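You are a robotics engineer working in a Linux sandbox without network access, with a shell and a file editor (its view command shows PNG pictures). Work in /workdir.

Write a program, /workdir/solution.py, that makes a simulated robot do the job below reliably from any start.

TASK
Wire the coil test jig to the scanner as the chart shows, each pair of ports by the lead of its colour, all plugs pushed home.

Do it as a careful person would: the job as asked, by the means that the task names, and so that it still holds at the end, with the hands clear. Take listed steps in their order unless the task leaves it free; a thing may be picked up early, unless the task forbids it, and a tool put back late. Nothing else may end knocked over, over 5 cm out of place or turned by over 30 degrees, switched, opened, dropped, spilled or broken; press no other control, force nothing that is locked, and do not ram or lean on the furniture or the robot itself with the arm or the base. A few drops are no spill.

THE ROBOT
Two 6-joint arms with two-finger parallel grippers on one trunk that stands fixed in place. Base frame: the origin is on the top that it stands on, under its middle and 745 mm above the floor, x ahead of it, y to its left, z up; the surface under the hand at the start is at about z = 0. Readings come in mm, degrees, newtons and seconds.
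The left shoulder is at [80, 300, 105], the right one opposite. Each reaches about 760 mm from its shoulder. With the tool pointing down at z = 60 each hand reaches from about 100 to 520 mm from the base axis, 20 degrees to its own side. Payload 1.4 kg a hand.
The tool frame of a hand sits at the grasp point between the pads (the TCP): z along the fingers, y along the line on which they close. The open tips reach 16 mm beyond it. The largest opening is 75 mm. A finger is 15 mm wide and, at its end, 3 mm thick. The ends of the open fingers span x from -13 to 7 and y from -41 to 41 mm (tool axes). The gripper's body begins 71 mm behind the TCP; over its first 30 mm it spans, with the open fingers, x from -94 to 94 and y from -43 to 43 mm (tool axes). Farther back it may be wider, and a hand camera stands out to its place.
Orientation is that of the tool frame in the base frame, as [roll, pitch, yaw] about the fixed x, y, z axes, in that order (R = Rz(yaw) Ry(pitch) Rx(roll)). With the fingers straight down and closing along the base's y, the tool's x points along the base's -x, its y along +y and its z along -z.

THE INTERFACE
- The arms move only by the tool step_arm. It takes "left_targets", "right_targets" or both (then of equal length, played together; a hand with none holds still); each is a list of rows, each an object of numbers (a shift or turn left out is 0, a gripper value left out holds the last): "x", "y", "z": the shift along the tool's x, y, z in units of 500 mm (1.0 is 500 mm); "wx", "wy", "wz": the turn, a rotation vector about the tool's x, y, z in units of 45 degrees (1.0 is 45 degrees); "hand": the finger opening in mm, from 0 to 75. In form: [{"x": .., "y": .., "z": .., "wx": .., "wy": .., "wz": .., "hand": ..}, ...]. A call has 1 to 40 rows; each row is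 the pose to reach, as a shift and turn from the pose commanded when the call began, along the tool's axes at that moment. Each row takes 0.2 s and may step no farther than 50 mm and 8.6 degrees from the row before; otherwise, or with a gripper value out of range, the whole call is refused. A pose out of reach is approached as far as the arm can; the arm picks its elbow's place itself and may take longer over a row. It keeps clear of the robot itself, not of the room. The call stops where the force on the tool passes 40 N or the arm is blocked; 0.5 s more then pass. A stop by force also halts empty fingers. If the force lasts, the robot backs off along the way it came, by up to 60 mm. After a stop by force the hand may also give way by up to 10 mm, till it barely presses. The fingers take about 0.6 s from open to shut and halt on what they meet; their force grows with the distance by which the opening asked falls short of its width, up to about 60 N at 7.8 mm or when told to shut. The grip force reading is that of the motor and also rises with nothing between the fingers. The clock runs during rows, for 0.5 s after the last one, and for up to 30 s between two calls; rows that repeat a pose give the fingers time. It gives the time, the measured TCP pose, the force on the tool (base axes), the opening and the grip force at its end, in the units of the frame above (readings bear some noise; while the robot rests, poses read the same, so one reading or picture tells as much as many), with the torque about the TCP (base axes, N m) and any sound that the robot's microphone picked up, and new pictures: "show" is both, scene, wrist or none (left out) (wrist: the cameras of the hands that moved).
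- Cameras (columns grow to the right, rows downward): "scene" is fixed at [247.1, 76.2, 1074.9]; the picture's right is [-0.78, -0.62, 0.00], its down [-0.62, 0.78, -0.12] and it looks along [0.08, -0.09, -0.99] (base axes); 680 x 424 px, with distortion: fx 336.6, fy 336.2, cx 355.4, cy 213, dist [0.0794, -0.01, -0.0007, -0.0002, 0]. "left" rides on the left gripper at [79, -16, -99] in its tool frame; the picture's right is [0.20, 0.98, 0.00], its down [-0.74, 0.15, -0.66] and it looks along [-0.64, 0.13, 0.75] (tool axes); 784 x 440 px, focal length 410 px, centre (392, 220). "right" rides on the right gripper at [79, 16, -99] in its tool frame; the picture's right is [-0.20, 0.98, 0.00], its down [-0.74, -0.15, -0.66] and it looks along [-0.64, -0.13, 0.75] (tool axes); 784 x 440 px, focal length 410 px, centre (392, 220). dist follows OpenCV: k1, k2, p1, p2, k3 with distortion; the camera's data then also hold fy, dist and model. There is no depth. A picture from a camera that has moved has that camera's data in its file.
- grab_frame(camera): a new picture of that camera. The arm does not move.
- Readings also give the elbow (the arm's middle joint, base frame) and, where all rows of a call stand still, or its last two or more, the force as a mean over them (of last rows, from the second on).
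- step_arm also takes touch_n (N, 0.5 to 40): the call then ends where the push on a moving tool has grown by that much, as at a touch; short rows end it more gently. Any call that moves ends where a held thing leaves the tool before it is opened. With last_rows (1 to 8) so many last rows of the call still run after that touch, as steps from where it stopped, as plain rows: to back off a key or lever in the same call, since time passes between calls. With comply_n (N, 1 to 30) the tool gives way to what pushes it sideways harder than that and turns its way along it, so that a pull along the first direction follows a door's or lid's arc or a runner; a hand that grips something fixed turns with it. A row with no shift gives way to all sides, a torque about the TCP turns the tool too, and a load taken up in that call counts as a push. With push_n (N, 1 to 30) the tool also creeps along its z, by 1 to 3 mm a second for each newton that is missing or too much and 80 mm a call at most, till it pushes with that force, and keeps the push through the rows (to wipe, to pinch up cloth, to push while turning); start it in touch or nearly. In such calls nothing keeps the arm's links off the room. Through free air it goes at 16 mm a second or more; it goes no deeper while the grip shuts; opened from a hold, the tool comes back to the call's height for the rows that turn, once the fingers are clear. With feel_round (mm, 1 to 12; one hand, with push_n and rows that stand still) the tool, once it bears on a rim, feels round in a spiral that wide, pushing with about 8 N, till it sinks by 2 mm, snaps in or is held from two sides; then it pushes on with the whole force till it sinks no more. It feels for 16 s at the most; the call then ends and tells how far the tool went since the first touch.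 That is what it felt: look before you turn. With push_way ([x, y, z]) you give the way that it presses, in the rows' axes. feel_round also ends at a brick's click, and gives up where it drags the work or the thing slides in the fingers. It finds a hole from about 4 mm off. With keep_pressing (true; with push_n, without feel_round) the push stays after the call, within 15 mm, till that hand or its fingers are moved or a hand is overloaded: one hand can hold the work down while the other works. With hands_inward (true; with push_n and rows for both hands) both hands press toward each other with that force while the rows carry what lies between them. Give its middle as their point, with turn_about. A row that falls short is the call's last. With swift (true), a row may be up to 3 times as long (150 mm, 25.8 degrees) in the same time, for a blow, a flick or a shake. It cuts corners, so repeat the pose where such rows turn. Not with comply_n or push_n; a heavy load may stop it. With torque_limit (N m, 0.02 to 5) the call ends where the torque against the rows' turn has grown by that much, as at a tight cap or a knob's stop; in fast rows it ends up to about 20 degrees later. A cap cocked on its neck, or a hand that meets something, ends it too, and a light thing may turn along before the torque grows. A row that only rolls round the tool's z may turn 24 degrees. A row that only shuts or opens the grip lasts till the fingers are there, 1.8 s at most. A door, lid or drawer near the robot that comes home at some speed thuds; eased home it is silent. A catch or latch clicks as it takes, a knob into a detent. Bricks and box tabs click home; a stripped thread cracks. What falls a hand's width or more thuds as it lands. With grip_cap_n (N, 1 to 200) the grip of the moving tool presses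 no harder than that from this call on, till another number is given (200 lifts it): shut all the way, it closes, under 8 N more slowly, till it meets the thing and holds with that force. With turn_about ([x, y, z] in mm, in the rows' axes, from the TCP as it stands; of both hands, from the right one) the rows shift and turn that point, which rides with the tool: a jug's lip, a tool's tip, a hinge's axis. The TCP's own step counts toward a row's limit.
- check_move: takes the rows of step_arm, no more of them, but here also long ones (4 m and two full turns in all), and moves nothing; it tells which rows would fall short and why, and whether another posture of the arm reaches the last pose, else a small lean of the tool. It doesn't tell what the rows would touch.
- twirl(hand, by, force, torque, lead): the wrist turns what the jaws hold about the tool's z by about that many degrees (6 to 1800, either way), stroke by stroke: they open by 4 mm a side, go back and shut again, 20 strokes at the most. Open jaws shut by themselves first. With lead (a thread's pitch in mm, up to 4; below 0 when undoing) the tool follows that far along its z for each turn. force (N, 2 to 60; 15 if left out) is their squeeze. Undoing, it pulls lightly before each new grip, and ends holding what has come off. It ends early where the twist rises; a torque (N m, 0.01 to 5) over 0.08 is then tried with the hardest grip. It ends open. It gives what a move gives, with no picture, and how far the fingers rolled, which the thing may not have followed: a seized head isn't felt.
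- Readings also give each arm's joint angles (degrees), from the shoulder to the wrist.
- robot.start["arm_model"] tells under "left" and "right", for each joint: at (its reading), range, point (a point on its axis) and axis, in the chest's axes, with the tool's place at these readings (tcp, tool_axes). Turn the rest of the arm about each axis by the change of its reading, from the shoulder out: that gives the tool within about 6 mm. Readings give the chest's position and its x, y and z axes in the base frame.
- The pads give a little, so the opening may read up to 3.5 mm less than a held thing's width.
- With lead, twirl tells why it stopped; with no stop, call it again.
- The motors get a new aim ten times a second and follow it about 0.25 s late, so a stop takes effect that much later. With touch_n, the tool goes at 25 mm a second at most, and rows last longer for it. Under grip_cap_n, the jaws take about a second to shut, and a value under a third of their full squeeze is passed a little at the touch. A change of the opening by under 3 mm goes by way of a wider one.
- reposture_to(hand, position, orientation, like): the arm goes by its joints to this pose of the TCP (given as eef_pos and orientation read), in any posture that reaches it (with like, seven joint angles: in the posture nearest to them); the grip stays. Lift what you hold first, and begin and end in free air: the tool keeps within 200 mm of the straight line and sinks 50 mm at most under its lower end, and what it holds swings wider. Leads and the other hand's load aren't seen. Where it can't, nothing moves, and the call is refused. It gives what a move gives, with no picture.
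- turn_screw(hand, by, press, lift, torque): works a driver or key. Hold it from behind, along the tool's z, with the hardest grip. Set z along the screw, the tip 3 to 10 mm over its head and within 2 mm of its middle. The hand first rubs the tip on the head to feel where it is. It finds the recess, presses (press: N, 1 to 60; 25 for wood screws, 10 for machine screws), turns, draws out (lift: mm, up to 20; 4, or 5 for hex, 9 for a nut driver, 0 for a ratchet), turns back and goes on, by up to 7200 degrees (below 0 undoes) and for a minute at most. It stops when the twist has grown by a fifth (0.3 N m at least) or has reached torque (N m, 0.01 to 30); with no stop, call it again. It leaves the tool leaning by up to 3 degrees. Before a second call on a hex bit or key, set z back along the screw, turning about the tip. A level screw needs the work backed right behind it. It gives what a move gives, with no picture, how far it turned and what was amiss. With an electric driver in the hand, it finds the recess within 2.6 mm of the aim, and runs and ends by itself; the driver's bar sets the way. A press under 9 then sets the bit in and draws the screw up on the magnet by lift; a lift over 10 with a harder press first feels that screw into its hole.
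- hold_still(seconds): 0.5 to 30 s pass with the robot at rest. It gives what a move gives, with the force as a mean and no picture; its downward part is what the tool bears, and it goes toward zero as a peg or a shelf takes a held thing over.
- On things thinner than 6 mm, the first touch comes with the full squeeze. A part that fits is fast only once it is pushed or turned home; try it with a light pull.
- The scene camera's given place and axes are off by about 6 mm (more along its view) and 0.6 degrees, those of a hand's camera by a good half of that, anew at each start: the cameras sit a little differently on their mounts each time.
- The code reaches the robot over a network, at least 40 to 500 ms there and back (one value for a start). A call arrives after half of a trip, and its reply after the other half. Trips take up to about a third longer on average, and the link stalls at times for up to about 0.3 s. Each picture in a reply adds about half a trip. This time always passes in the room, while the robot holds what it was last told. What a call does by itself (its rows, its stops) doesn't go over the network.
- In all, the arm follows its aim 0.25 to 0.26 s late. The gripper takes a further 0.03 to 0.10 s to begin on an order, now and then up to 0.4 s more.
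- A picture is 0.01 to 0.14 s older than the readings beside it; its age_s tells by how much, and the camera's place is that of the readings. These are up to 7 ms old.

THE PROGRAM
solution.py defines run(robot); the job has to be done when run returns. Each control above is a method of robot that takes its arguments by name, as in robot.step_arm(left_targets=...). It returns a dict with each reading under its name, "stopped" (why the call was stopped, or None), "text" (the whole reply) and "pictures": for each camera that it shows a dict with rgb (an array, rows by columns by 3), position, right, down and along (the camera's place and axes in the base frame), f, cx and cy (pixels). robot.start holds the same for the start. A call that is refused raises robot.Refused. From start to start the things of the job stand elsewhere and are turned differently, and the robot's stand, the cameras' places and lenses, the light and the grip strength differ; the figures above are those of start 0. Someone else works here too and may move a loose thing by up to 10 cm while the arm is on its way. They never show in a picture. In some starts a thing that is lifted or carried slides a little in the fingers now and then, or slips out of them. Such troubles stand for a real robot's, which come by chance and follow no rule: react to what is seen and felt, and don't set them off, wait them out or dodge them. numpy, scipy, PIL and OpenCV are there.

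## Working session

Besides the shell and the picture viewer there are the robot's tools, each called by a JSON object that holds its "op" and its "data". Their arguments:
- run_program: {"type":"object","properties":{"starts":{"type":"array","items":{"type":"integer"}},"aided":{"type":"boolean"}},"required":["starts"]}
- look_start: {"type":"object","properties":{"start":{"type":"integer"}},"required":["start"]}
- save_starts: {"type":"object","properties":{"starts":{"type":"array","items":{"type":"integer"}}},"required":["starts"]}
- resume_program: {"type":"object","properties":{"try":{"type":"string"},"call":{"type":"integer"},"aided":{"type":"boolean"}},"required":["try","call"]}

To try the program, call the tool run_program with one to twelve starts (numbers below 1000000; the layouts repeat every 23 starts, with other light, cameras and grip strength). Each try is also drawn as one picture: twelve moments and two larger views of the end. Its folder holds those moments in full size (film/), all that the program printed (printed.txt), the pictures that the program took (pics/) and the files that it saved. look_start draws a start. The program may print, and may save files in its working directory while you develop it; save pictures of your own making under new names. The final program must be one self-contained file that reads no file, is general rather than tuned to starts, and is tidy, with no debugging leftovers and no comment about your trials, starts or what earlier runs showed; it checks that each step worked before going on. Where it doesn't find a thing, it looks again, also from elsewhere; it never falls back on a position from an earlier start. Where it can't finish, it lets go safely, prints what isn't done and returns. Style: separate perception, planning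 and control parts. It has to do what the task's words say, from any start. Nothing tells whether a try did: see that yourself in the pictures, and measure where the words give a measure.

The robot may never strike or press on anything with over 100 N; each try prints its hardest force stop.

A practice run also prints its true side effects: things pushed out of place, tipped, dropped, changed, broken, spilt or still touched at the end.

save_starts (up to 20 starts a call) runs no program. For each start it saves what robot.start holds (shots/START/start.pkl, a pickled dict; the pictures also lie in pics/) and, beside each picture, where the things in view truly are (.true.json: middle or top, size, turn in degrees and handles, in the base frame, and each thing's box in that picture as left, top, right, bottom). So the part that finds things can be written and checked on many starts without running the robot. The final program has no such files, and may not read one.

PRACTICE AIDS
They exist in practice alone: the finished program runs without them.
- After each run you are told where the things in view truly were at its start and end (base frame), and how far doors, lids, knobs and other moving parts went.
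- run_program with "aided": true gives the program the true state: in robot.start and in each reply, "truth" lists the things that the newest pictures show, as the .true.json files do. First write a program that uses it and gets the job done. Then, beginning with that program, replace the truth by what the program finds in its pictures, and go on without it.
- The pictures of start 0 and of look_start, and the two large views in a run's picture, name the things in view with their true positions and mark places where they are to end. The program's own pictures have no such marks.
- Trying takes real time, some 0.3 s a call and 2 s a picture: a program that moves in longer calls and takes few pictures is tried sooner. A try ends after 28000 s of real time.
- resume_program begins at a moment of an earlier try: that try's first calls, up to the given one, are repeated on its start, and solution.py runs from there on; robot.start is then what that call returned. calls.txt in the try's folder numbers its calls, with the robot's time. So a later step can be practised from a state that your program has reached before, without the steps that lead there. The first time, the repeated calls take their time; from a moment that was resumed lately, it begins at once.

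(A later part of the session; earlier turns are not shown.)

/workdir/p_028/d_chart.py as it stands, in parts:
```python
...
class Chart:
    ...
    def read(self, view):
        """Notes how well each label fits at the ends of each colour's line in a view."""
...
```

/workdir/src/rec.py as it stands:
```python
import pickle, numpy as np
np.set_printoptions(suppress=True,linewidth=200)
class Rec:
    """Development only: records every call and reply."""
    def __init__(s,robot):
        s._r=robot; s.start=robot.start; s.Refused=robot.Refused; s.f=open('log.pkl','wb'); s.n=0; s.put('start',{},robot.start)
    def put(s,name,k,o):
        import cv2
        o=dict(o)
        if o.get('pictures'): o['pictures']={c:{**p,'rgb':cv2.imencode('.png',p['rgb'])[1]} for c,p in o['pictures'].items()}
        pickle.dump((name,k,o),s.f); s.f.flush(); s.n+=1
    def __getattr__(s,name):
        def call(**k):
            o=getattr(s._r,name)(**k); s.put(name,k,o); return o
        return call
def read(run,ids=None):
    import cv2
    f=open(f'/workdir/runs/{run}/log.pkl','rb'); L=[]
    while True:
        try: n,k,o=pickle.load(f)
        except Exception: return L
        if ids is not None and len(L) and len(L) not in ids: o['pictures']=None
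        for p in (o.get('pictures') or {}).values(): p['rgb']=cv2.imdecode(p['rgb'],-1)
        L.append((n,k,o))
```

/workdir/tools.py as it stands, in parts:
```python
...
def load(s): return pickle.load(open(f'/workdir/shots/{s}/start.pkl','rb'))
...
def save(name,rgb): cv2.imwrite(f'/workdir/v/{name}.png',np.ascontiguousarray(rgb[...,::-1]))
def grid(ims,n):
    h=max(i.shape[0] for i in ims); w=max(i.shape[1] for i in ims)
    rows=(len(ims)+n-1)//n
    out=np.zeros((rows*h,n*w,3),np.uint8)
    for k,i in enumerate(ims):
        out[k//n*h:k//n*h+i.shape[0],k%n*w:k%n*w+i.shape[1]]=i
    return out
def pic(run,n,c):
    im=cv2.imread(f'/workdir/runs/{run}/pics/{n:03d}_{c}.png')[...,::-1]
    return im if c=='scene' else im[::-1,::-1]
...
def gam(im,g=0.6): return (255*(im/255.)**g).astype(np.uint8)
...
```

```bash
cd /workdir; ls runs/028_start31/pics | sed -n 1,20p; ls runs/028_start31; python - <<'E'
import json,glob,os
fs=sorted(glob.glob('runs/028_start31/pics/*.json'))
print(open(fs[10]).read()[:800])
for f in fs[:420]:
    d=json.load(open(f))
    p=d.get('position') or d.get('camera',{}).get('position')
    print(os.path.basename(f)[:-5],[round(x) for x in p], end=' | ')
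E
```

```text
000_left.json
000_left.png
000_right.json
000_right.png
000_scene.json
000_scene.png
003_left.json
003_left.png
003_right.json
003_right.png
005_left.json
005_left.png
005_right.json
005_right.png
006_left.json
006_left.png
006_right.json
006_right.png
008_left.json
008_left.png
calls.txt
film
film.png
pics
printed.txt
solution.py
{"position": [167.9, -145.4, 226.7], "right": [0.1645, 0.9796, 0.1158], "down": [0.2303, -0.1523, 0.9612], "along": [0.9592, -0.1314, -0.2506], "f": 410.5, "cx": 392.0, "cy": 220.0, "age_s": 0.053}
000_left [320, 278, 226] | 000_right [318, -283, 231] | 000_scene [200, 63, 1044] | 003_left [261, 388, 246] | 003_right [262, -388, 247] | 005_left [178, 260, 248] | 005_right [178, -260, 249] | 006_left [171, 183, 248] | 006_right [172, -185, 249] | 008_left [168, 145, 227] | 008_right [168, -145, 227] | 009_left [168, 176, 228] | 009_right [167, -178, 228] | 010_left [190, 356, 225] | 010_right [190, -357, 227] | 012_left [212, 83, 194] | 012_right [212, -84, 196] | 013_left [196, 190, 209] | 013_right [197, -191, 210] | 015_left [170, 175, 224] | 015_right [170, -176, 225] | 016_left [251, 240, 254] | 016_right [242, -237, 256] | 018_left [250, 240, 254] | 018_right [242, -237, 256] | 019_left [256, 321, 252] | 019_right [278, -309, 258] | 021_left [251, 390, 241] | 021_right [279, -383, 250] | 022_right [336, -261, 173] | 024_right [344, -269, 63] | 025_right [347, -269, 42] | 026_right [349, -267, 33] | 029_right [349, -267, 68] | 052_left [254, 322, 254] | 052_right [276, -309, 259] | 054_left [251, 392, 240] | 054_right [278, -384, 250] | 055_left [278, 183, 169] | 057_left [266, 193, 59] | 058_left [271, 191, 46] | 059_left [274, 189, 38] | 062_left [275, 189, 72] | 081_left [255, 322, 252] | 081_right [279, -309, 259] | 083_left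 [252, 391, 242] | 083_right [278, -383, 250] | 084_right [344, -368, 174] | 085_right [348, -378, 72] | 087_right [348, -379, 50] | 088_right [348, -378, 47] | 090_right [348, -377, 47] | 091_right [349, -377, 46] | 093_right [348, -377, 45] | 094_right [349, -376, 44] | 096_right [349, -376, 45] | 098_right [349, -377, 45] | 1002_left [256, 321, 253] | 1002_right [277, -309, 259] | 1003_left [253, 392, 240] | 1003_right [281, -383, 249] | 1004_left [173, 182, 166] | 1005_left [149, 226, 62] | 1006_left [150, 222, 53] | 1007_left [152, 219, 47] | 1009_left [152, 218, 81] | 1020_left [255, 322, 253] | 1020_right [277, -309, 260] | 1021_left [254, 392, 241] | 1021_right [281, -383, 249] | 1022_left [269, 341, 169] | 1023_left [258, 342, 72] | 1024_left [255, 347, 53] | 1025_left [259, 348, 42] | 1026_left [249, 344, 45] | 1027_left [247, 343, 35] | 1030_left [247, 342, 70] | 1039_right [236, -281, 220] | 1041_right [236, -281, 220] | 1043_right [236, -281, 220] | 1045_right [236, -281, 220] | 1047_right [236, -281, 220] | 1049_right [236, -281, 220] | 1050_right [295, -137, 308] | 1051_right [284, -126, 285] | 1052_right [279, -112, 286] | 1053_right [277, -100, 286] | 1056_left [180, 66, 215] | 1056_right [185, -216, 216] | 1057_left [179, 91, 100] | 1058_left [232, 88, 67] | 1059_left [247, 88, 60] | 1060_left [258, 88, 55] | 1067_left [253, 89, 61] | 1068_left [256, 94, 63] | 1069_left [258, 95, 63] | 1083_right [230, -270, 93] | 1094_left [164, 149, 225] | 1094_right [168, -150, 223] | 1095_left [255, 321, 252] | 1095_right [277, -309, 258] | 1096_left [254, 392, 242] | 1096_right [280, -383, 249] | 1097_right [240, -223, 168] | 1098_right [225, -220, 65] | 1099_right [227, -222, 44] | 1100_right [231, -220, 36] | 1103_right [202, -221, 79] | 1105_right [235, -271, 92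] | 1106_right [248, -273, 78] | 1107_right [262, -272, 67] | 1108_right [274, -271, 63] | 1109_right [276, -271, 63] | 1116_right [270, -274, 71] | 1117_right [272, -272, 71] | 1118_right [272, -272, 71] | 111_left [210, 288, 215] | 1130_left [257, 321, 252] | 1130_right [277, -308, 259] | 1131_left [253, 391, 242] | 1131_right [282, -382, 249] | 1132_left [236, 148, 173] | 1133_left [227, 155, 70] | 1134_left [227, 156, 53] | 1135_left [224, 155, 36] | 1137_left [224, 156, 69] | 113_left [210, 288, 215] | 1146_left [255, 321, 253] | 1146_right [278, -309, 260] | 1147_left [254, 391, 241] | 1147_right [282, -382, 249] | 1149_right [103, 116, 155] | 1151_right [127, 129, 65] | 1152_right [127, 128, 54] | 1153_right [127, 130, 44] | 1154_right [126, 129, 43] | 1156_right [126, 127, 74] | 1159_right [171, 49, 103] | 115_left [210, 288, 215] | 1160_right [239, 42, 85] | 1161_right [254, 39, 76] | 1162_right [265, 37, 78] | 1163_right [266, 35, 78] | 1177_left [253, 323, 253] | 1177_right [276, -309, 260] | 1178_left [254, 393, 241] | 1178_right [280, -383, 250] | 1180_right [357, 14, 179] | 1181_right [267, 105, 139] | 1185_right [269, 105, 132] | 118_left [210, 288, 215] | 1192_left [254, 322, 253] | 1192_right [280, -306, 256] | 1193_left [253, 391, 241] | 1193_right [278, -383, 250] | 1194_right [235, -117, 168] | 1195_right [223, -106, 62] | 1196_right [226, -106, 41] | 1197_right [220, -111, 29] | 1198_right [233, -107, 34] | 1200_right [232, -107, 70] | 1202_right [231, -235, 84] | 1203_right [249, -240, 60] | 1204_right [270, -243, 56] | 1205_right [276, -244, 53] | 1206_right [276, -244, 53] | 120_left [210, 288, 215] | 1210_right [277, -242, 59] | 1211_right [277, -243, 59] | 1213_right [277, -243, 59] | 1217_right [276, -243, 60] | 1218_right [273, -240, 60] | 122_left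 [211, 288, 215] | 1230_left [256, 321, 253] | 1230_right [276, -309, 259] | 1231_left [254, 392, 241] | 1231_right [278, -383, 250] | 1233_left [288, -39, 148] | 1234_left [265, -61, 55] | 1235_left [267, -57, 54] | 1236_left [270, -57, 44] | 1237_left [271, -58, 41] | 1239_left [271, -58, 69] | 123_left [304, 123, 281] | 124_left [298, 104, 260] | 1254_left [166, 146, 228] | 1254_right [170, -148, 223] | 1255_left [257, 321, 252] | 1255_right [278, -309, 259] | 1256_left [253, 392, 242] | 1256_right [282, -383, 249] | 1258_left [158, 16, 151] | 1259_left [160, -15, 48] | 125_left [294, 88, 260] | 1260_left [160, -14, 39] | 1262_left [161, -15, 73] | 1277_left [163, 149, 228] | 1277_right [169, -148, 224] | 1278_left [256, 321, 252] | 1278_right [277, -309, 259] | 127_left [292, 79, 260] | 1280_left [253, 393, 243] | 1280_right [282, -382, 250] | 1281_right [251, -196, 175] | 1283_left [250, -66, 169] | 1285_right [210, -152, 138] | 1286_right [212, -138, 125] | 1287_right [213, -135, 120] | 1288_right [214, -134, 120] | 1290_right [215, -131, 156] | 1299_left [255, 322, 252] | 1299_right [279, -308, 259] | 1300_left [254, 392, 243] | 1300_right [279, -383, 251] | 1302_right [151, -1, 172] | 1303_right [145, -8, 59] | 1304_right [146, -6, 52] | 1305_right [146, -4, 45] | 1306_right [148, -4, 44] | 1308_right [148, -5, 77] | 130_left [181, 75, 214] | 130_right [184, -206, 213] | 1323_left [164, 149, 227] | 1323_right [167, -151, 224] | 1324_left [255, 321, 252] | 1324_right [276, -310, 258] | 1325_left [252, 392, 242] | 1325_right [279, -384, 250] | 1327_right [122, 13, 171] | 1328_right [113, 9, 58] | 1329_right [114, 13, 51] | 132_right [180, -202, 107] | 1330_right [114, 12, 44] | 1332_right [114, 12, 79] | 133_right [246, -199, 81] | 1348_left [164, 149, 228] | 1348_right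 [168, -150, 226] | 1349_left [257, 321, 252] | 1349_right [277, -309, 259] | 134_right [263, -200, 80] | 1350_left [253, 391, 242] | 1350_right [278, -383, 251] | 1351_left [143, 10, 169] | 1352_left [127, 142, 141] | 1356_left [126, 140, 135] | 135_right [273, -202, 76] | 1362_left [255, 322, 256] | 1362_right [278, -309, 259] | 1363_left [253, 392, 243] | 1363_right [278, -384, 251] | 1364_right [128, -90, 170] | 1366_right [132, -96, 58] | 1367_right [130, -95, 51] | 1368_right [130, -95, 45] | 1370_right [131, -96, 80] | 1385_left [164, 150, 227] | 1385_right [167, -151, 224] | 1386_left [256, 321, 252] | 1386_right [276, -309, 260] | 1387_left [253, 391, 242] | 1387_right [279, -383, 250] | 1388_right [114, -89, 170] | 1390_right [115, -96, 57] | 1391_right [114, -94, 51] | 1392_right [115, -93, 45] | 1394_right [116, -93, 80] | 1413_left [163, 151, 226] | 1413_right [168, -150, 224] | 1414_left [257, 322, 250] | 1414_right [277, -310, 259] | 1415_left [253, 392, 242] | 1415_right [279, -384, 250] | 1416_left [17, 74, 173] | 1418_left [59, 69, 108] | 1422_left [58, 67, 103] | 1429_left [255, 322, 253] | 1429_right [279, -310, 260] | 1430_left [255, 392, 242] | 1430_right [280, -385, 249] | 1431_right [76, -142, 168] | 1432_right [59, -142, 58] | 1433_right [60, -136, 51] | 1434_right [59, -136, 46] | 1436_right [59, -136, 82] | 1453_left [163, 151, 227] | 1453_right [168, -150, 224] | 1454_left [258, 320, 252] | 1454_right [277, -310, 259] | 1455_left [254, 392, 242] | 1455_right [280, -383, 249] | 1456_right [37, -86, 168] | 1457_right [27, -91, 59] | 1458_right [28, -84, 50] | 1459_right [27, -83, 42] | 1461_right [28, -83, 77] | 1478_left [163, 150, 226] | 1478_right [168, -151, 225] | 1480_left [257, 321, 252] | 1480_right [277, -310, 259] | 1481_left [254, 392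, 242] | 1481_right [280, -384, 248] | 1482_right [35, -90, 168] | 1483_right [109, -33, 136] | 1487_right [101, -38, 132] | 1494_left [256, 322, 252] | 1494_right [277, -311, 260] | 1495_left [253, 392, 242] | 1495_right [280, -384, 249] | 1497_left [50, -159, 174] | 1499_right [51, -178, 167] | 1500_right [124, -163, 148] | 1501_right [113, -177, 130] | 1502_right [114, -174, 125] | 1503_right [113, -177, 119] | 1504_right [113, -175, 120] | 1505_right [114, -174, 120] | 1506_right [114, -173, 121] | 1507_right [110, -178, 117] | 1509_right [110, -178, 151] | 150_left [182, 159, 95] | 1518_left [254, 323, 253] | 1518_right [279, -310, 258] | 1519_left [254, 391, 241] | 1519_right [279, -384, 249] | 151_left [244, 157, 70] | 1520_left [121, 19, 168] | 1521_left [138, 115, 139] | 1524_left [163, 150, 227] | 1524_right [168, -150, 225] | 1525_left [257, 321, 252] | 1525_right [277, -309, 257] | 1526_left [254, 392, 242] | 1526_right [280, -384, 249] | 1527_right [323, -134, 174] | 1528_right [316, -135, 81] | 1529_right [320, -134, 59] | 152_left [264, 154, 66] | 1530_right [316, -135, 43] | 1532_right [317, -135, 75] | 153_left [274, 154, 61] | 1543_left [163, 151, 226] | 1543_right [187, -109, 208] | 1544_left [257, 321, 251] | 1544_right [325, -254, 219] | 1545_left [254, 393, 241] | 1545_right [279, -384, 250] | 1547_right [129, -23, 170] | 1548_right [92, -2, 60] | 1549_right [92, 1, 54] | 1550_right [92, 4, 46] | 1551_right [92, 2, 46] | 1553_right [92, 1, 80] | 155_left [275, 153, 61] | 1569_left [163, 150, 226] | 1569_right [167, -150, 225] | 1570_left [258, 321, 252] | 1570_right [277, -310, 258] | 1571_left [253, 392, 241] | 1571_right [280, -384, 249] | 1573_right [112, 18, 172] | 1574_right [104, 14, 58] | 1575_right [105, 17, 52] | 1576_right [104, 16, 46] |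 1578_right [105, 16, 79] | 1593_left [163, 150, 225] | 1593_right [167, -151, 225] | 1594_left [258, 321, 252] | 1594_right [277, -310, 258] | 1595_left [254, 392, 242] | 1595_right [278, -383, 250] | 1597_left [178, -150, 151] | 1599_right [200, -64, 169] | 1600_left [254, 323, 254] | 1600_right [276, -310, 259] | 1601_left [253, 392, 241] | 1601_right [279, -384, 249] | 1602_left [116, 54, 171] | 1603_left [230, 173, 134] | 1607_left [229, 173, 131] | 1614_left [255, 323, 255] | 1614_right [279, -309, 258] | 1615_left [255, 392, 242] | 1615_right [279, -384, 250] | 1617_right [272, -60, 174] | 1618_right [282, -59, 76] | 1619_right [284, -62, 59] | 1620_right [294, -60, 45] | 1622_right [294, -62, 78] | 1640_left [162, 150, 226] | 1640_right [166, -151, 226] | 1641_left [258, 321, 252] | 1641_right [277, -310, 258] | 1642_left [254, 392, 243] | 1642_right [280, -384, 250] | 1644_right [265, -52, 172] | 1646_left [191, -20, 168] | 1647_left [125, -63, 138] | 1650_left [164, 151, 228] | 1650_right [166, -150, 225] | 1651_left [258, 321, 253] | 1651_right [278, -310, 258] | 1652_left [254, 392, 243] | 1652_right [280, -384, 249] | 1654_right [265, -55, 173] | 1655_right [269, -50, 78] | 1656_right [273, -53, 64] | 1657_right [280, -54, 47] | 1658_right [286, -52, 45] | 1659_right [288, -50, 38] | 1661_right [288, -49, 73] | 1679_left [162, 150, 227] | 1679_right [166, -151, 225] | 1680_left [257, 321, 253] | 1680_right [277, -310, 258] | 1681_left [255, 392, 243] | 1681_right [279, -385, 249] | 1682_right [209, -183, 168] | 1683_right [213, -166, 136] | 1687_right [213, -164, 129] | 1697_left [163, 150, 226] | 
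```

```bash
cd /workdir; cat > lsp.py <<'E'
import json,glob,os,sys
run,a,b=sys.argv[1],int(sys.argv[2]),int(sys.argv[3])
fs=sorted(glob.glob(f'runs/{run}/pics/*.json'),key=lambda f:int(os.path.basename(f).split('_')[0]))
for f in fs:
    n=int(os.path.basename(f).split('_')[0])
    if a<=n<=b:
        p=json.load(open(f))['position']
        print(os.path.basename(f)[:-5][:-3 if 'left' in f else -4],*[round(x) for x in p], end=' | ')
E
python lsp.py 028_start31 130 480
```

```text
130_l 181 75 214 | 130_r 184 -206 213 | 132_r 180 -202 107 | 133_r 246 -199 81 | 134_r 263 -200 80 | 135_r 273 -202 76 | 150_l 182 159 95 | 151_l 244 157 70 | 152_l 264 154 66 | 153_l 274 154 61 | 155_l 275 153 61 | 169_l 254 321 253 | 169_r 278 -309 258 | 171_l 254 391 240 | 171_r 280 -384 249 | 173_l 59 -134 180 | 174_l 200 -1 55 | 176_l 202 -10 44 | 177_l 204 -15 34 | 179_l 204 -16 67 | 187_r 279 -309 260 | 187_l 255 322 254 | 188_l 252 392 241 | 188_r 279 -384 249 | 189_r 183 -139 170 | 190_r 171 -152 56 | 191_r 173 -149 50 | 192_r 173 -148 44 | 195_r 174 -148 79 | 206_l 210 281 216 | 208_l 210 281 216 | 210_l 210 281 216 | 212_l 210 281 216 | 214_l 210 281 216 | 217_l 210 281 216 | 218_l 301 117 281 | 219_l 294 98 260 | 220_l 290 84 260 | 221_l 288 75 260 | 224_r 187 -311 215 | 224_l 184 -26 217 | 226_r 232 -305 100 | 227_r 246 -304 85 | 228_r 259 -306 77 | 229_r 270 -304 72 | 244_l 170 -6 99 | 245_l 235 -13 78 | 246_l 251 -13 72 | 247_l 260 -14 68 | 261_l 254 321 253 | 261_r 280 -308 260 | 263_l 253 392 241 | 263_r 280 -383 250 | 264_l 170 152 176 | 265_l 153 150 65 | 266_l 160 146 47 | 267_l 168 142 38 | 269_l 168 143 73 | 280_r 234 -280 219 | 282_r 234 -280 219 | 284_r 234 -280 219 | 290_r 233 -278 219 | 292_r 233 -278 219 | 294_r 233 -278 219 | 299_r 234 -279 220 | 301_r 234 -279 220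 | 303_r 234 -279 220 | 324_r 168 -150 224 | 324_l 164 149 225 | 325_l 256 322 252 | 325_r 277 -309 259 | 326_l 255 392 240 | 326_r 280 -384 249 | 329_l 262 112 170 | 330_l 265 121 59 | 331_l 267 116 49 | 332_l 270 116 40 | 334_l 270 116 73 | 350_r 278 -309 261 | 350_l 255 322 254 | 351_l 254 392 241 | 351_r 280 -383 249 | 352_r 244 -170 171 | 353_r 197 -197 136 | 358_r 198 -196 128 | 366_r 168 -150 224 | 366_l 163 150 224 | 367_r 277 -309 259 | 367_l 256 322 253 | 368_r 280 -384 250 | 368_l 253 392 241 | 369_r 168 -137 169 | 371_l 183 -139 176 | 373_l 290 -15 135 | 377_l 292 -20 129 | 383_r 278 -309 260 | 383_l 254 323 256 | 384_l 253 392 242 | 384_r 280 -384 249 | 385_r 192 -173 169 | 386_r 177 -174 61 | 387_r 179 -171 54 | 389_r 176 -173 41 | 391_r 176 -173 76 | 401_l 210 285 218 | 403_l 210 285 218 | 405_l 210 285 218 | 410_l 210 285 217 | 413_l 210 285 217 | 415_l 210 285 217 | 420_l 210 284 215 | 422_l 210 284 215 | 424_l 210 284 215 | 443_r 167 -150 224 | 443_l 163 149 226 | 445_l 255 321 252 | 445_r 276 -310 259 | 446_l 252 392 240 | 446_r 281 -384 248 | 448_l 246 6 173 | 449_l 254 321 254 | 449_r 279 -309 261 | 450_l 252 391 241 | 450_r 279 -384 249 | 452_r 373 16 181 | 453_r 380 10 75 | 454_r 381 13 65 | 455_r 377 12 51 | 462_r 168 -149 225 | 462_l 164 149 226 | 463_l 255 320 252 | 463_r 277 -309 258 | 464_r 281 -383 250 | 464_l 251 391 241 | 465_l 193 107 175 | 467_r 403 -2 180 | 468_r 392 11 117 | 469_r 392 14 106 | 470_r 390 12 106 | 471_r 391 13 106 | 472_r 392 14 106 | 473_r 389 10 105 | 474_r 389 11 105 | 475_r 389 11 105 | 476_r 388 10 104 | 478_r 386 10 96 | 
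```

```bash
cd /workdir; cat > pp.py <<'E'
import sys
from tools import *
run,k,n=sys.argv[1],float(sys.argv[2]),int(sys.argv[3])
ims=[]
for t in sys.argv[4:]:
    im=np.ascontiguousarray(gam(pic(run,int(t[:-1]),{'l':'left','r':'right','s':'scene'}[t[-1]]),0.8))
    im=cv2.resize(im,None,fx=k,fy=k,interpolation=cv2.INTER_AREA if k<1 else cv2.INTER_CUBIC); cv2.putText(im,t,(5,20),0,.7,(255,0,255),2); ims.append(im)
save('a',grid(ims,n))
E
python pp.py 028_start31 1 2 21l 21r 263l 263r 264l 269l 280r 303r
```

```text
(no output)
```

View /workdir/v/a.png

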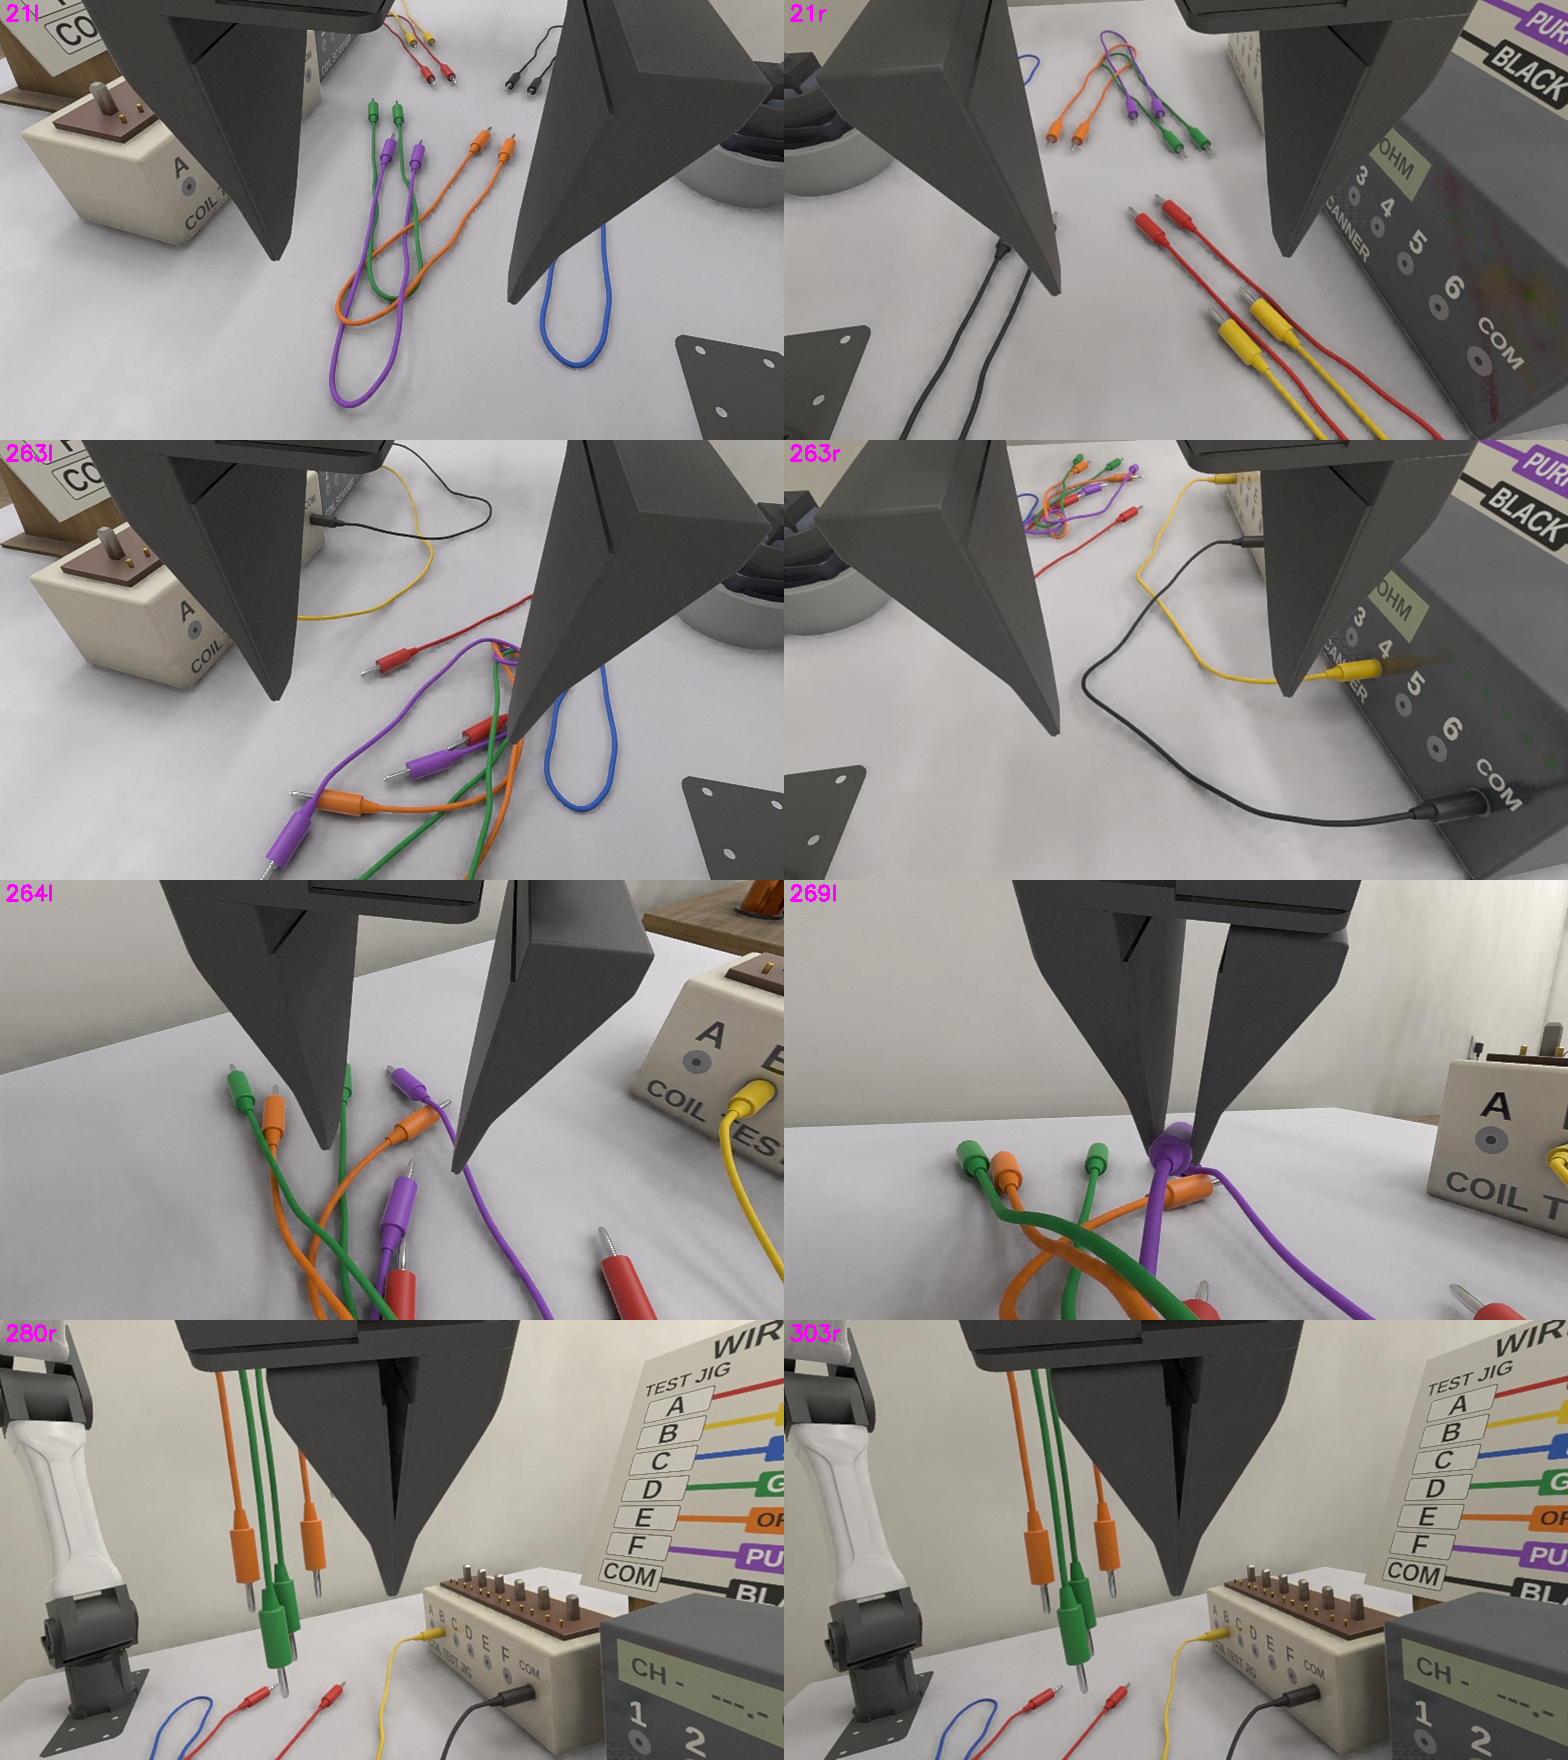

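```bash
cd /workdir; python pp.py 028_start31 1 2 54l 55l 62l 81l 83l 169l 326l 329l; nproc; python - <<'E'
import glob,os,time
for d in sorted(glob.glob('runs/02[2-8]_*')):
    fs=glob.glob(d+'/pics/*.png')
    if not fs: continue
    t=[os.path.getmtime(f) for f in fs]
    last=open(d+'/calls.txt').read().strip().split('\n')[-1]
    print(d,time.strftime('%H:%M',time.gmtime(min(t))),time.strftime('%H:%M',time.gmtime(max(t))),len(fs)//1,last)
E
```

```text
2
runs/022_start1 00:00 00:00 34 27 87.2 s grab_frame
runs/022_start12 00:00 00:00 38 31 87.8 s grab_frame
runs/022_start16 00:00 00:00 38 31 89.4 s grab_frame
runs/022_start3 00:00 00:00 33 26 79.3 s grab_frame
runs/023_start1 00:00 00:00 71 94 199.1 s step_arm
runs/023_start12 00:00 00:00 64 81 158.2 s grab_frame
runs/023_start16 00:00 00:00 69 95 181.8 s step_arm
runs/023_start3 00:00 00:00 86 137 233.1 s grab_frame
runs/024_start1 00:00 00:00 336 599 1331.0 s step_arm
runs/024_start12 00:00 00:00 327 663 1344.1 s step_arm
runs/024_start16 00:00 00:00 320 637 1314.5 s step_arm
runs/024_start3 00:00 00:00 335 645 1399.3 s step_arm
runs/025_start1 00:00 00:00 427 792 1761.3 s step_arm
runs/025_start12 00:00 00:00 533 751 1729.0 s step_arm
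runs/025_start3 00:00 00:00 261 553 1084.5 s step_arm
runs/025_start8 00:00 00:00 272 579 1257.3 s step_arm
runs/026_start0 00:00 00:00 70 125 326.3 s step_arm
runs/026_start1 00:00 00:00 65 108 333.0 s step_arm
runs/026_start12 00:00 00:00 66 120 322.8 s step_arm
runs/026_start19 00:00 00:00 87 156 402.6 s step_arm
runs/027_start23 00:00 00:00 331 678 1443.0 s step_arm
runs/027_start24 00:00 00:00 298 628 1260.8 s step_arm
runs/027_start35 00:00 00:00 325 693 1526.1 s step_arm
runs/027_start42 00:00 00:00 292 627 1281.9 s step_arm
runs/028_start31 00:00 00:00 897 1816 3989.4 s step_arm
runs/028_start39 00:00 00:00 407 864 1898.6 s step_arm
runs/028_start44 00:00 00:00 336 747 1730.4 s step_arm
```

View /workdir/v/a.png

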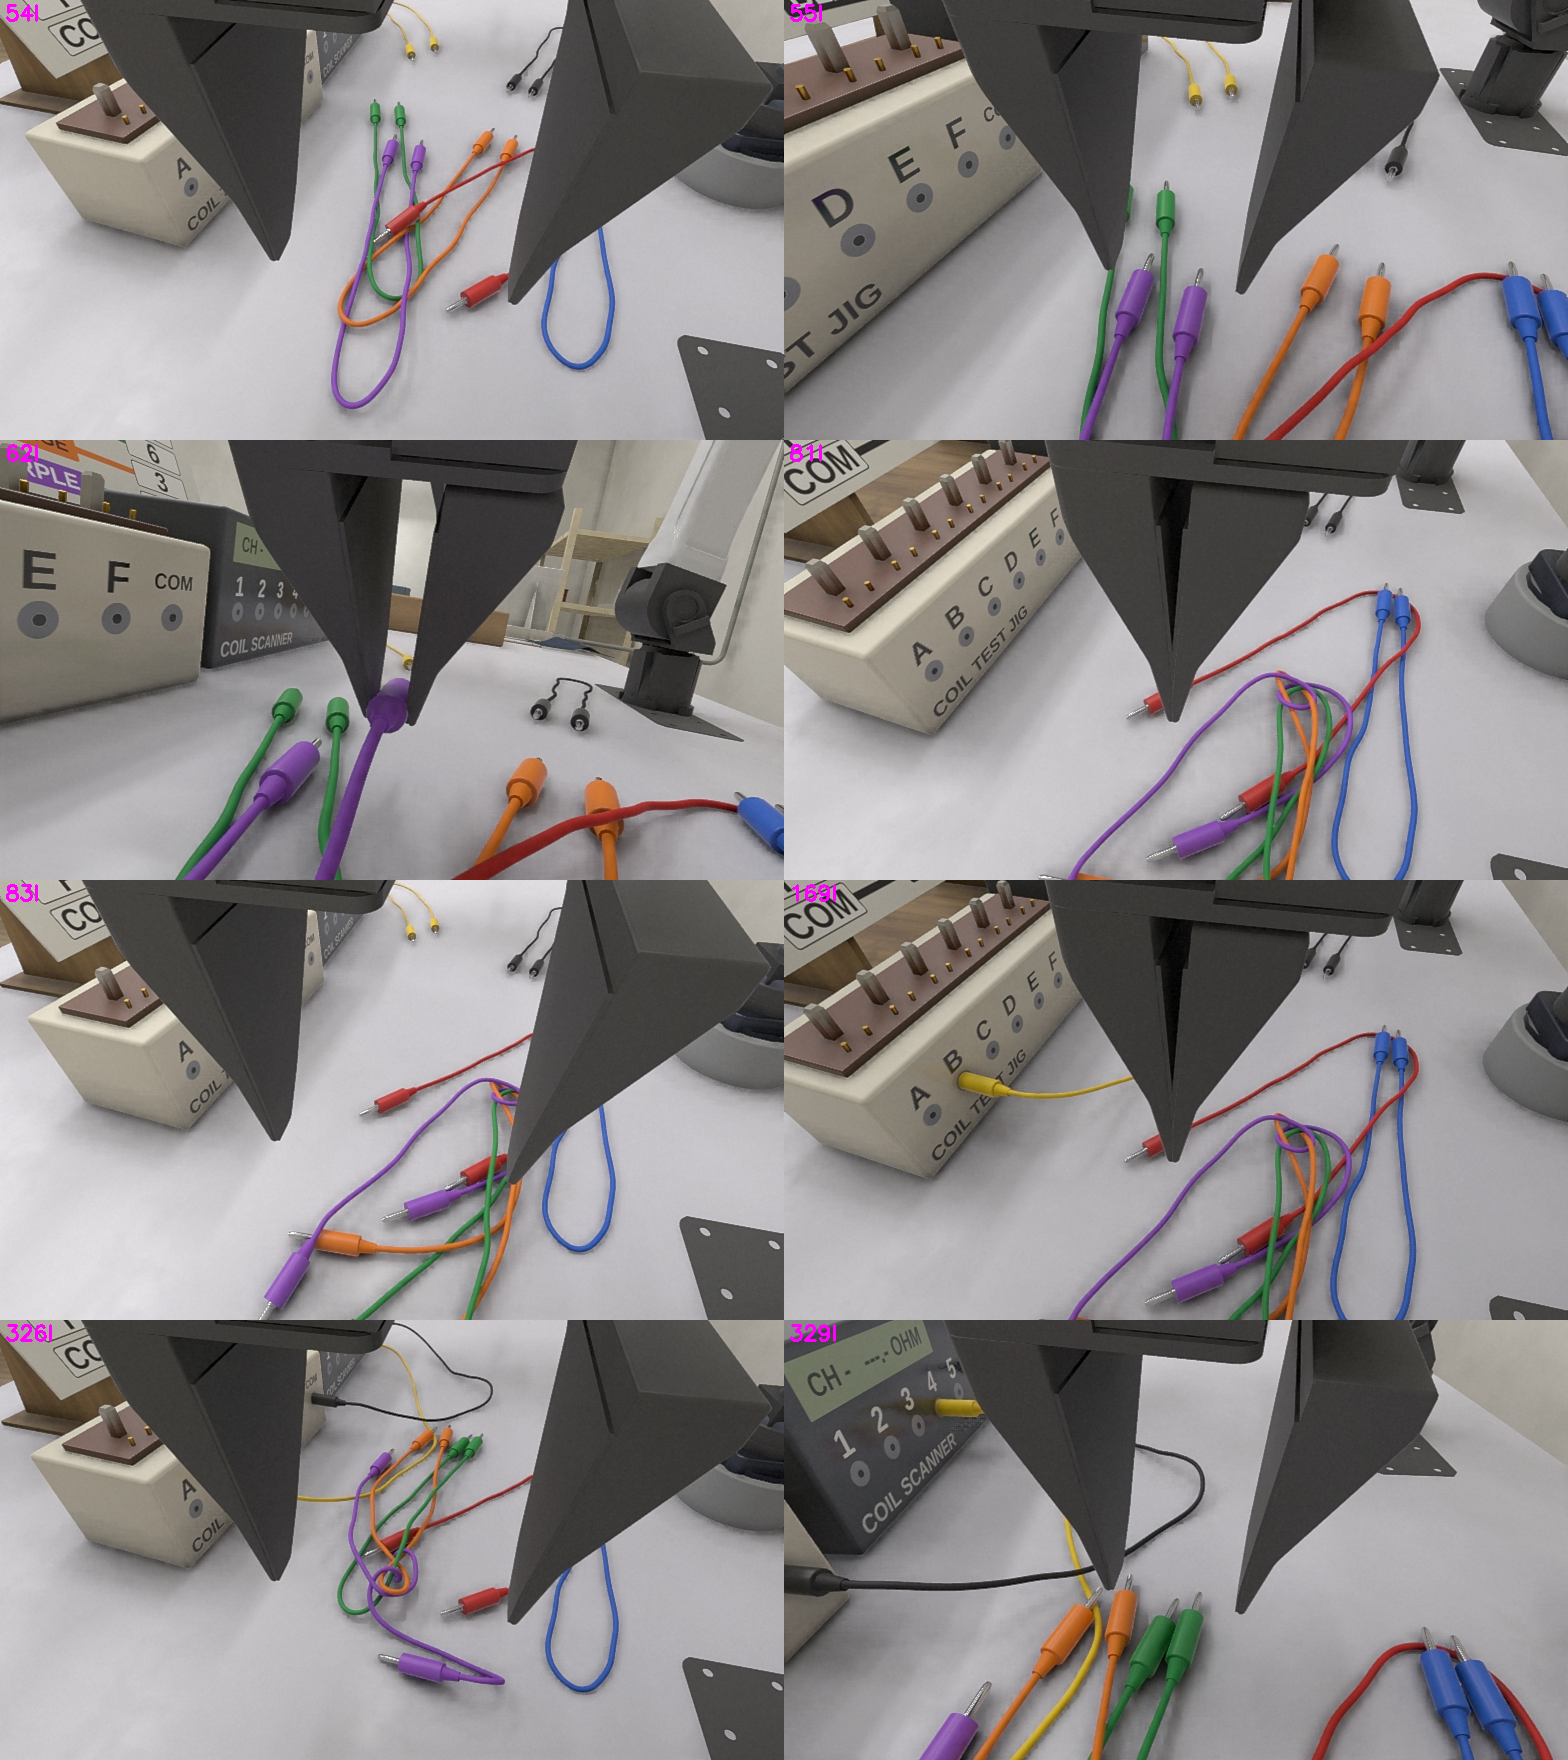

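```bash
cd /workdir; python pp.py 028_start31 1 2 1230l 1231r 1233l 1239l 1255l 1256r 1258l 1281r; sed -n 1,185p p/g_control.py
```

```text
from f_plan import *


# ---------------------------------------------------------------------------------------------
# Control: the arms
# ---------------------------------------------------------------------------------------------

def read_pose(reply, hand):
    return Pose(reply[hand + "_eef_pos"], Rotation.from_euler("xyz", reply[hand + "_orientation"], degrees=True).as_matrix())


def resampled(way, count):
    """A way through postures, the first left out, in some number of steps that get shorter toward its ends."""
    phases = 2 * np.pi * np.arange(1, count + 1) / count
    stops = (len(way) - 1) * (phases - np.sin(phases)) / (2 * np.pi)
    return list(np.transpose([np.interp(stops, range(len(way)), angles) for angles in np.transpose(way)]))


class Arm:
    """One arm. Its joints are soft and stick, so each is aimed beyond its goal by a lead that is learnt as it moves."""

    STIFFNESS = np.radians([80, 80, 80, 10, 10, 10]) * 1000
    """N mm for each degree by which a joint is held off its aim."""
    SCATTER = np.array([0.12, 0.28, 0.33, 0.25, 0.2, 0.2])
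    """Degrees by which a joint that slips and sticks misses its goal."""

    def __init__(self, robot, hand):
        self.robot, self.hand = robot, hand
        start, picture = robot.start, robot.start["pictures"][hand]
        camera = Pose(picture["position"], Rotation.from_matrix(np.transpose([picture["right"], picture["down"], picture["along"]])).as_matrix())
        self.model = ArmModel(Chain(start["arm_model"][hand], np.array(start["chest position"])), read_pose(start, hand).inv() @ camera)
        self.leads = np.array([[-1], [1]]) * [0.38, 1.05, 1.05, 1.0, 0.78, 0.62]
        self.going, self.heard = np.zeros(6), ""
        self.note(start)
        self.command = self.reading

    def note(self, reply):
        self.reading = read_pose(reply, self.hand)
        rough = np.array(reply[self.hand + "_joint angles"])[self.model.chain.used]
        exact = self.model.chain.inverse(self.reading, rough)
        self.q = rough if exact is None else exact
        self.opening = reply[self.hand + "_grip_width"]
        self.force = np.array(reply[self.hand + "_contact_force"])
        self.heard += str(reply.get("heard") or "")
        self.clock = reply["clock"] #dev
        self.picture = (reply.get("pictures") or {}).get(self.hand)

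    @property
    def tool(self):
        return self.model.tool(self.q)

    def view(self):
        """The picture that came with the last move, or else a new one."""
        picture, self.picture = self.picture or self.robot.grab_frame(camera=self.hand)["pictures"][self.hand], None
        return View(picture, self.model, self.q, self.opening)

    def wait(self, seconds):
        self.note(self.robot.hold_still(seconds=float(seconds)))

    def take_up(self):
        """Makes the place where the arm has come to a stop the one from which it is commanded."""
        self.command = self.reading
        angles = Rotation.from_matrix(self.reading.R).as_euler("xyz", degrees=True)
        with contextlib.suppress(self.robot.Refused):
            self.note(self.robot.reposture_to(hand=self.hand, position=self.reading.p.tolist(), orientation=angles.tolist()))

    def lead(self, motion):
        """By how much the aims have to lie beyond the joints' goals for a motion; joints that stay are held midway."""
        return self.leads.mean(axis=0) + np.clip(motion / 0.06, -1, 1) * (self.leads[1] - self.leads[0]) / 2

    def aims_for(self, way):
        aims = [goal + self.lead(goal - before) for before, goal in zip([self.q] + way, way)]
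        return aims + [aims[-1], aims[-1], way[-1] + self.lead(np.zeros(6))]

    def learn(self, before, goal):
        """Corrects the leads from where the joints came to rest after a free move from before to goal."""
        motion = goal - before
        for joint in np.nonzero(np.abs(motion) > 0.3)[0]:
            self.leads[int(motion[joint] > 0), joint] += 0.25 * np.clip(goal[joint] - self.q[joint], -0.6, 0.6)

    def poses_for(self, aims):
        """The commanded poses, one for each row, that go through some aims."""
        poses = [self.command]
        for aim in aims:
            poses += poses[-1].steps_to(self.model.chain.forward(aim), 48, 8.5)
        return poses[1:]

    def rows_for(self, poses, opening):
        rows = []
        for pose in poses:
            step = self.command.inv() @ pose
            rows.append(dict(zip(("x", "y", "z", "wx", "wy", "wz"), np.r_[step.p / 500, turn_vector(step.R) / 45].tolist())))
            if opening is not None:
                rows[-1]["hand"] = float(opening)
        self.command = poses[-1]
        return rows

    def send(self, aims, opening=None, look=False):
        play({self: aims}, opening, look)

    def follow(self, way, opening=None, look=False, free=True):
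        """Moves along a list of postures; free tells that it ends in free air."""
        before = ([self.q] + way)[-2]
        self.send(self.aims_for(way), opening, look)
        self.going = np.where(np.abs(way[-1] - before) > 0.06, np.sign(way[-1] - before), self.going)
        if free:
            self.learn(before, way[-1])

    def creep(self, way, look=False):
        """Follows a way slowly, since it may end against something."""
        fine = []
        for before, after in zip([self.q] + way, way):
            length = np.linalg.norm(self.model.tool(after).p - self.model.tool(before).p)
            fine += list(np.linspace(before, after, int(length / 3.5) + 2)[1:])
        with contextlib.suppress(Bumped):
            self.follow(fine, look=look, free=False)

    def travel(self, way, opening=None, look=False, leg=np.inf):
        """Follows a way through free air in legs of some length; goes back by a leg if something holds the hand back."""
        places = np.array([self.model.tool(q).p for q in way])
        gone = np.cumsum(np.linalg.norm(np.diff([self.tool.p, *places], axis=0), axis=1))
        count = max(int(np.ceil(gone[-1] / leg)), 1)
        ends = sorted({*np.searchsorted(gone, gone[-1] * np.arange(1, count) / count) + 1, len(way)})
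        for first, last in zip([0] + ends, ends):
            start = self.q
            if last < len(way):
                self.send(self.aims_for(way[first:last])[:-3], opening)
            else:
                self.follow(way[first:], opening, look)
            lag = np.linalg.norm(self.tool.p - places[last - 1])
            if lag > 9: print("   lag", round(lag), self.force, last < len(way), leg, flush=True) #dev
            if lag > 26 or np.isfinite(leg) and (lag > 20 or lag > 11 and np.linalg.norm(self.force) > 9):
                self.follow([start], free=False)
                raise Trouble("something holds the hand back")

    def relax(self):
        """Takes back any push."""
        self.send([self.q + self.lead(np.zeros(6))])

    def grip(self, opening, bias=0.0):
        """Opens or shuts the fingers, with the joints held midway but for a bias."""
        self.send([self.q + self.lead(np.zeros(6)) + bias] * 4, opening)

    def correction(self, point, goal, weights=np.eye(3), turn_weight=0.5):
        """The posture that best brings a point of the tool to where it is at a goal pose. A joint that moves
        stops only roughly where it should, so only those move whose help is worth that."""
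        weigh = np.eye(6) * turn_weight
        weigh[:3, :3] = weights
        J = weigh @ self.model.chain.jacobian(self.q * self.model.gains + self.model.offsets, point) * self.model.gains
        miss = weigh @ np.r_[goal(point) - self.tool(point), turn_vector(goal.R @ self.tool.R.T)]
        options = []
        for moving in itertools.product((0, 1), repeat=6):
            motion = np.linalg.solve((J * moving).T @ (J * moving) + 0.05 * np.eye(6), (J * moving).T @ miss)
            scatter = (self.SCATTER * np.where(motion * self.going < 0, 1.4, 1) + np.maximum(1.5 * self.SCATTER - np.abs(motion), 0)) * moving
            options.append((np.sum((J @ motion - miss) ** 2) + np.sum((J * scatter) ** 2), motion))
        return self.q + min(options, key=lambda option: option[0])[1]

    def give(self, point, force):
        """By how much the joints yield when a point of the tool pushes with a force."""
        return np.degrees(self.model.chain.jacobian(self.q, point)[:3].T @ force) / self.STIFFNESS


def play(aims, opening=None, look=False):
    """Sends one or both arms through their lists of aims, so that they arrive together."""
    poses = {arm: arm.poses_for(way) for arm, way in aims.items()}
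    count = max(map(len, poses.values()))
    poses = {arm: [arm.command] * (count - len(way)) + way for arm, way in poses.items()}
    robot = next(iter(aims)).robot
    for first in range(0, count, 40):
        rows = {arm.hand + "_targets": arm.rows_for(way[first:first + 40], opening) for arm, way in poses.items()}
        try:
            reply = robot.step_arm(**rows, show="wrist" if look and first + 40 >= count else "none")
        except robot.Refused as refusal:
            reply = {**robot.hold_still(seconds=0.5), "stopped": refusal}
        short = "out of reach" in reply["text"]
        if short or reply["stopped"]: print("   !!", reply["stopped"], [(k, v) for k, v in reply.items() if "reach" in k]) #dev
        for arm in aims:
            arm.note(reply)
        astray = max(np.linalg.norm(arm.reading.p - arm.command.p) for arm in aims)
        for arm in aims if short or reply["stopped"] else ():
            arm.take_up()
        if reply["stopped"]:
            raise (Bumped if "force" in str(reply["stopped"]) else Trouble)(f"a move was stopped: {reply['stopped']}")
        if short and astray > 12:
            raise FellShort("a move fell short")
```

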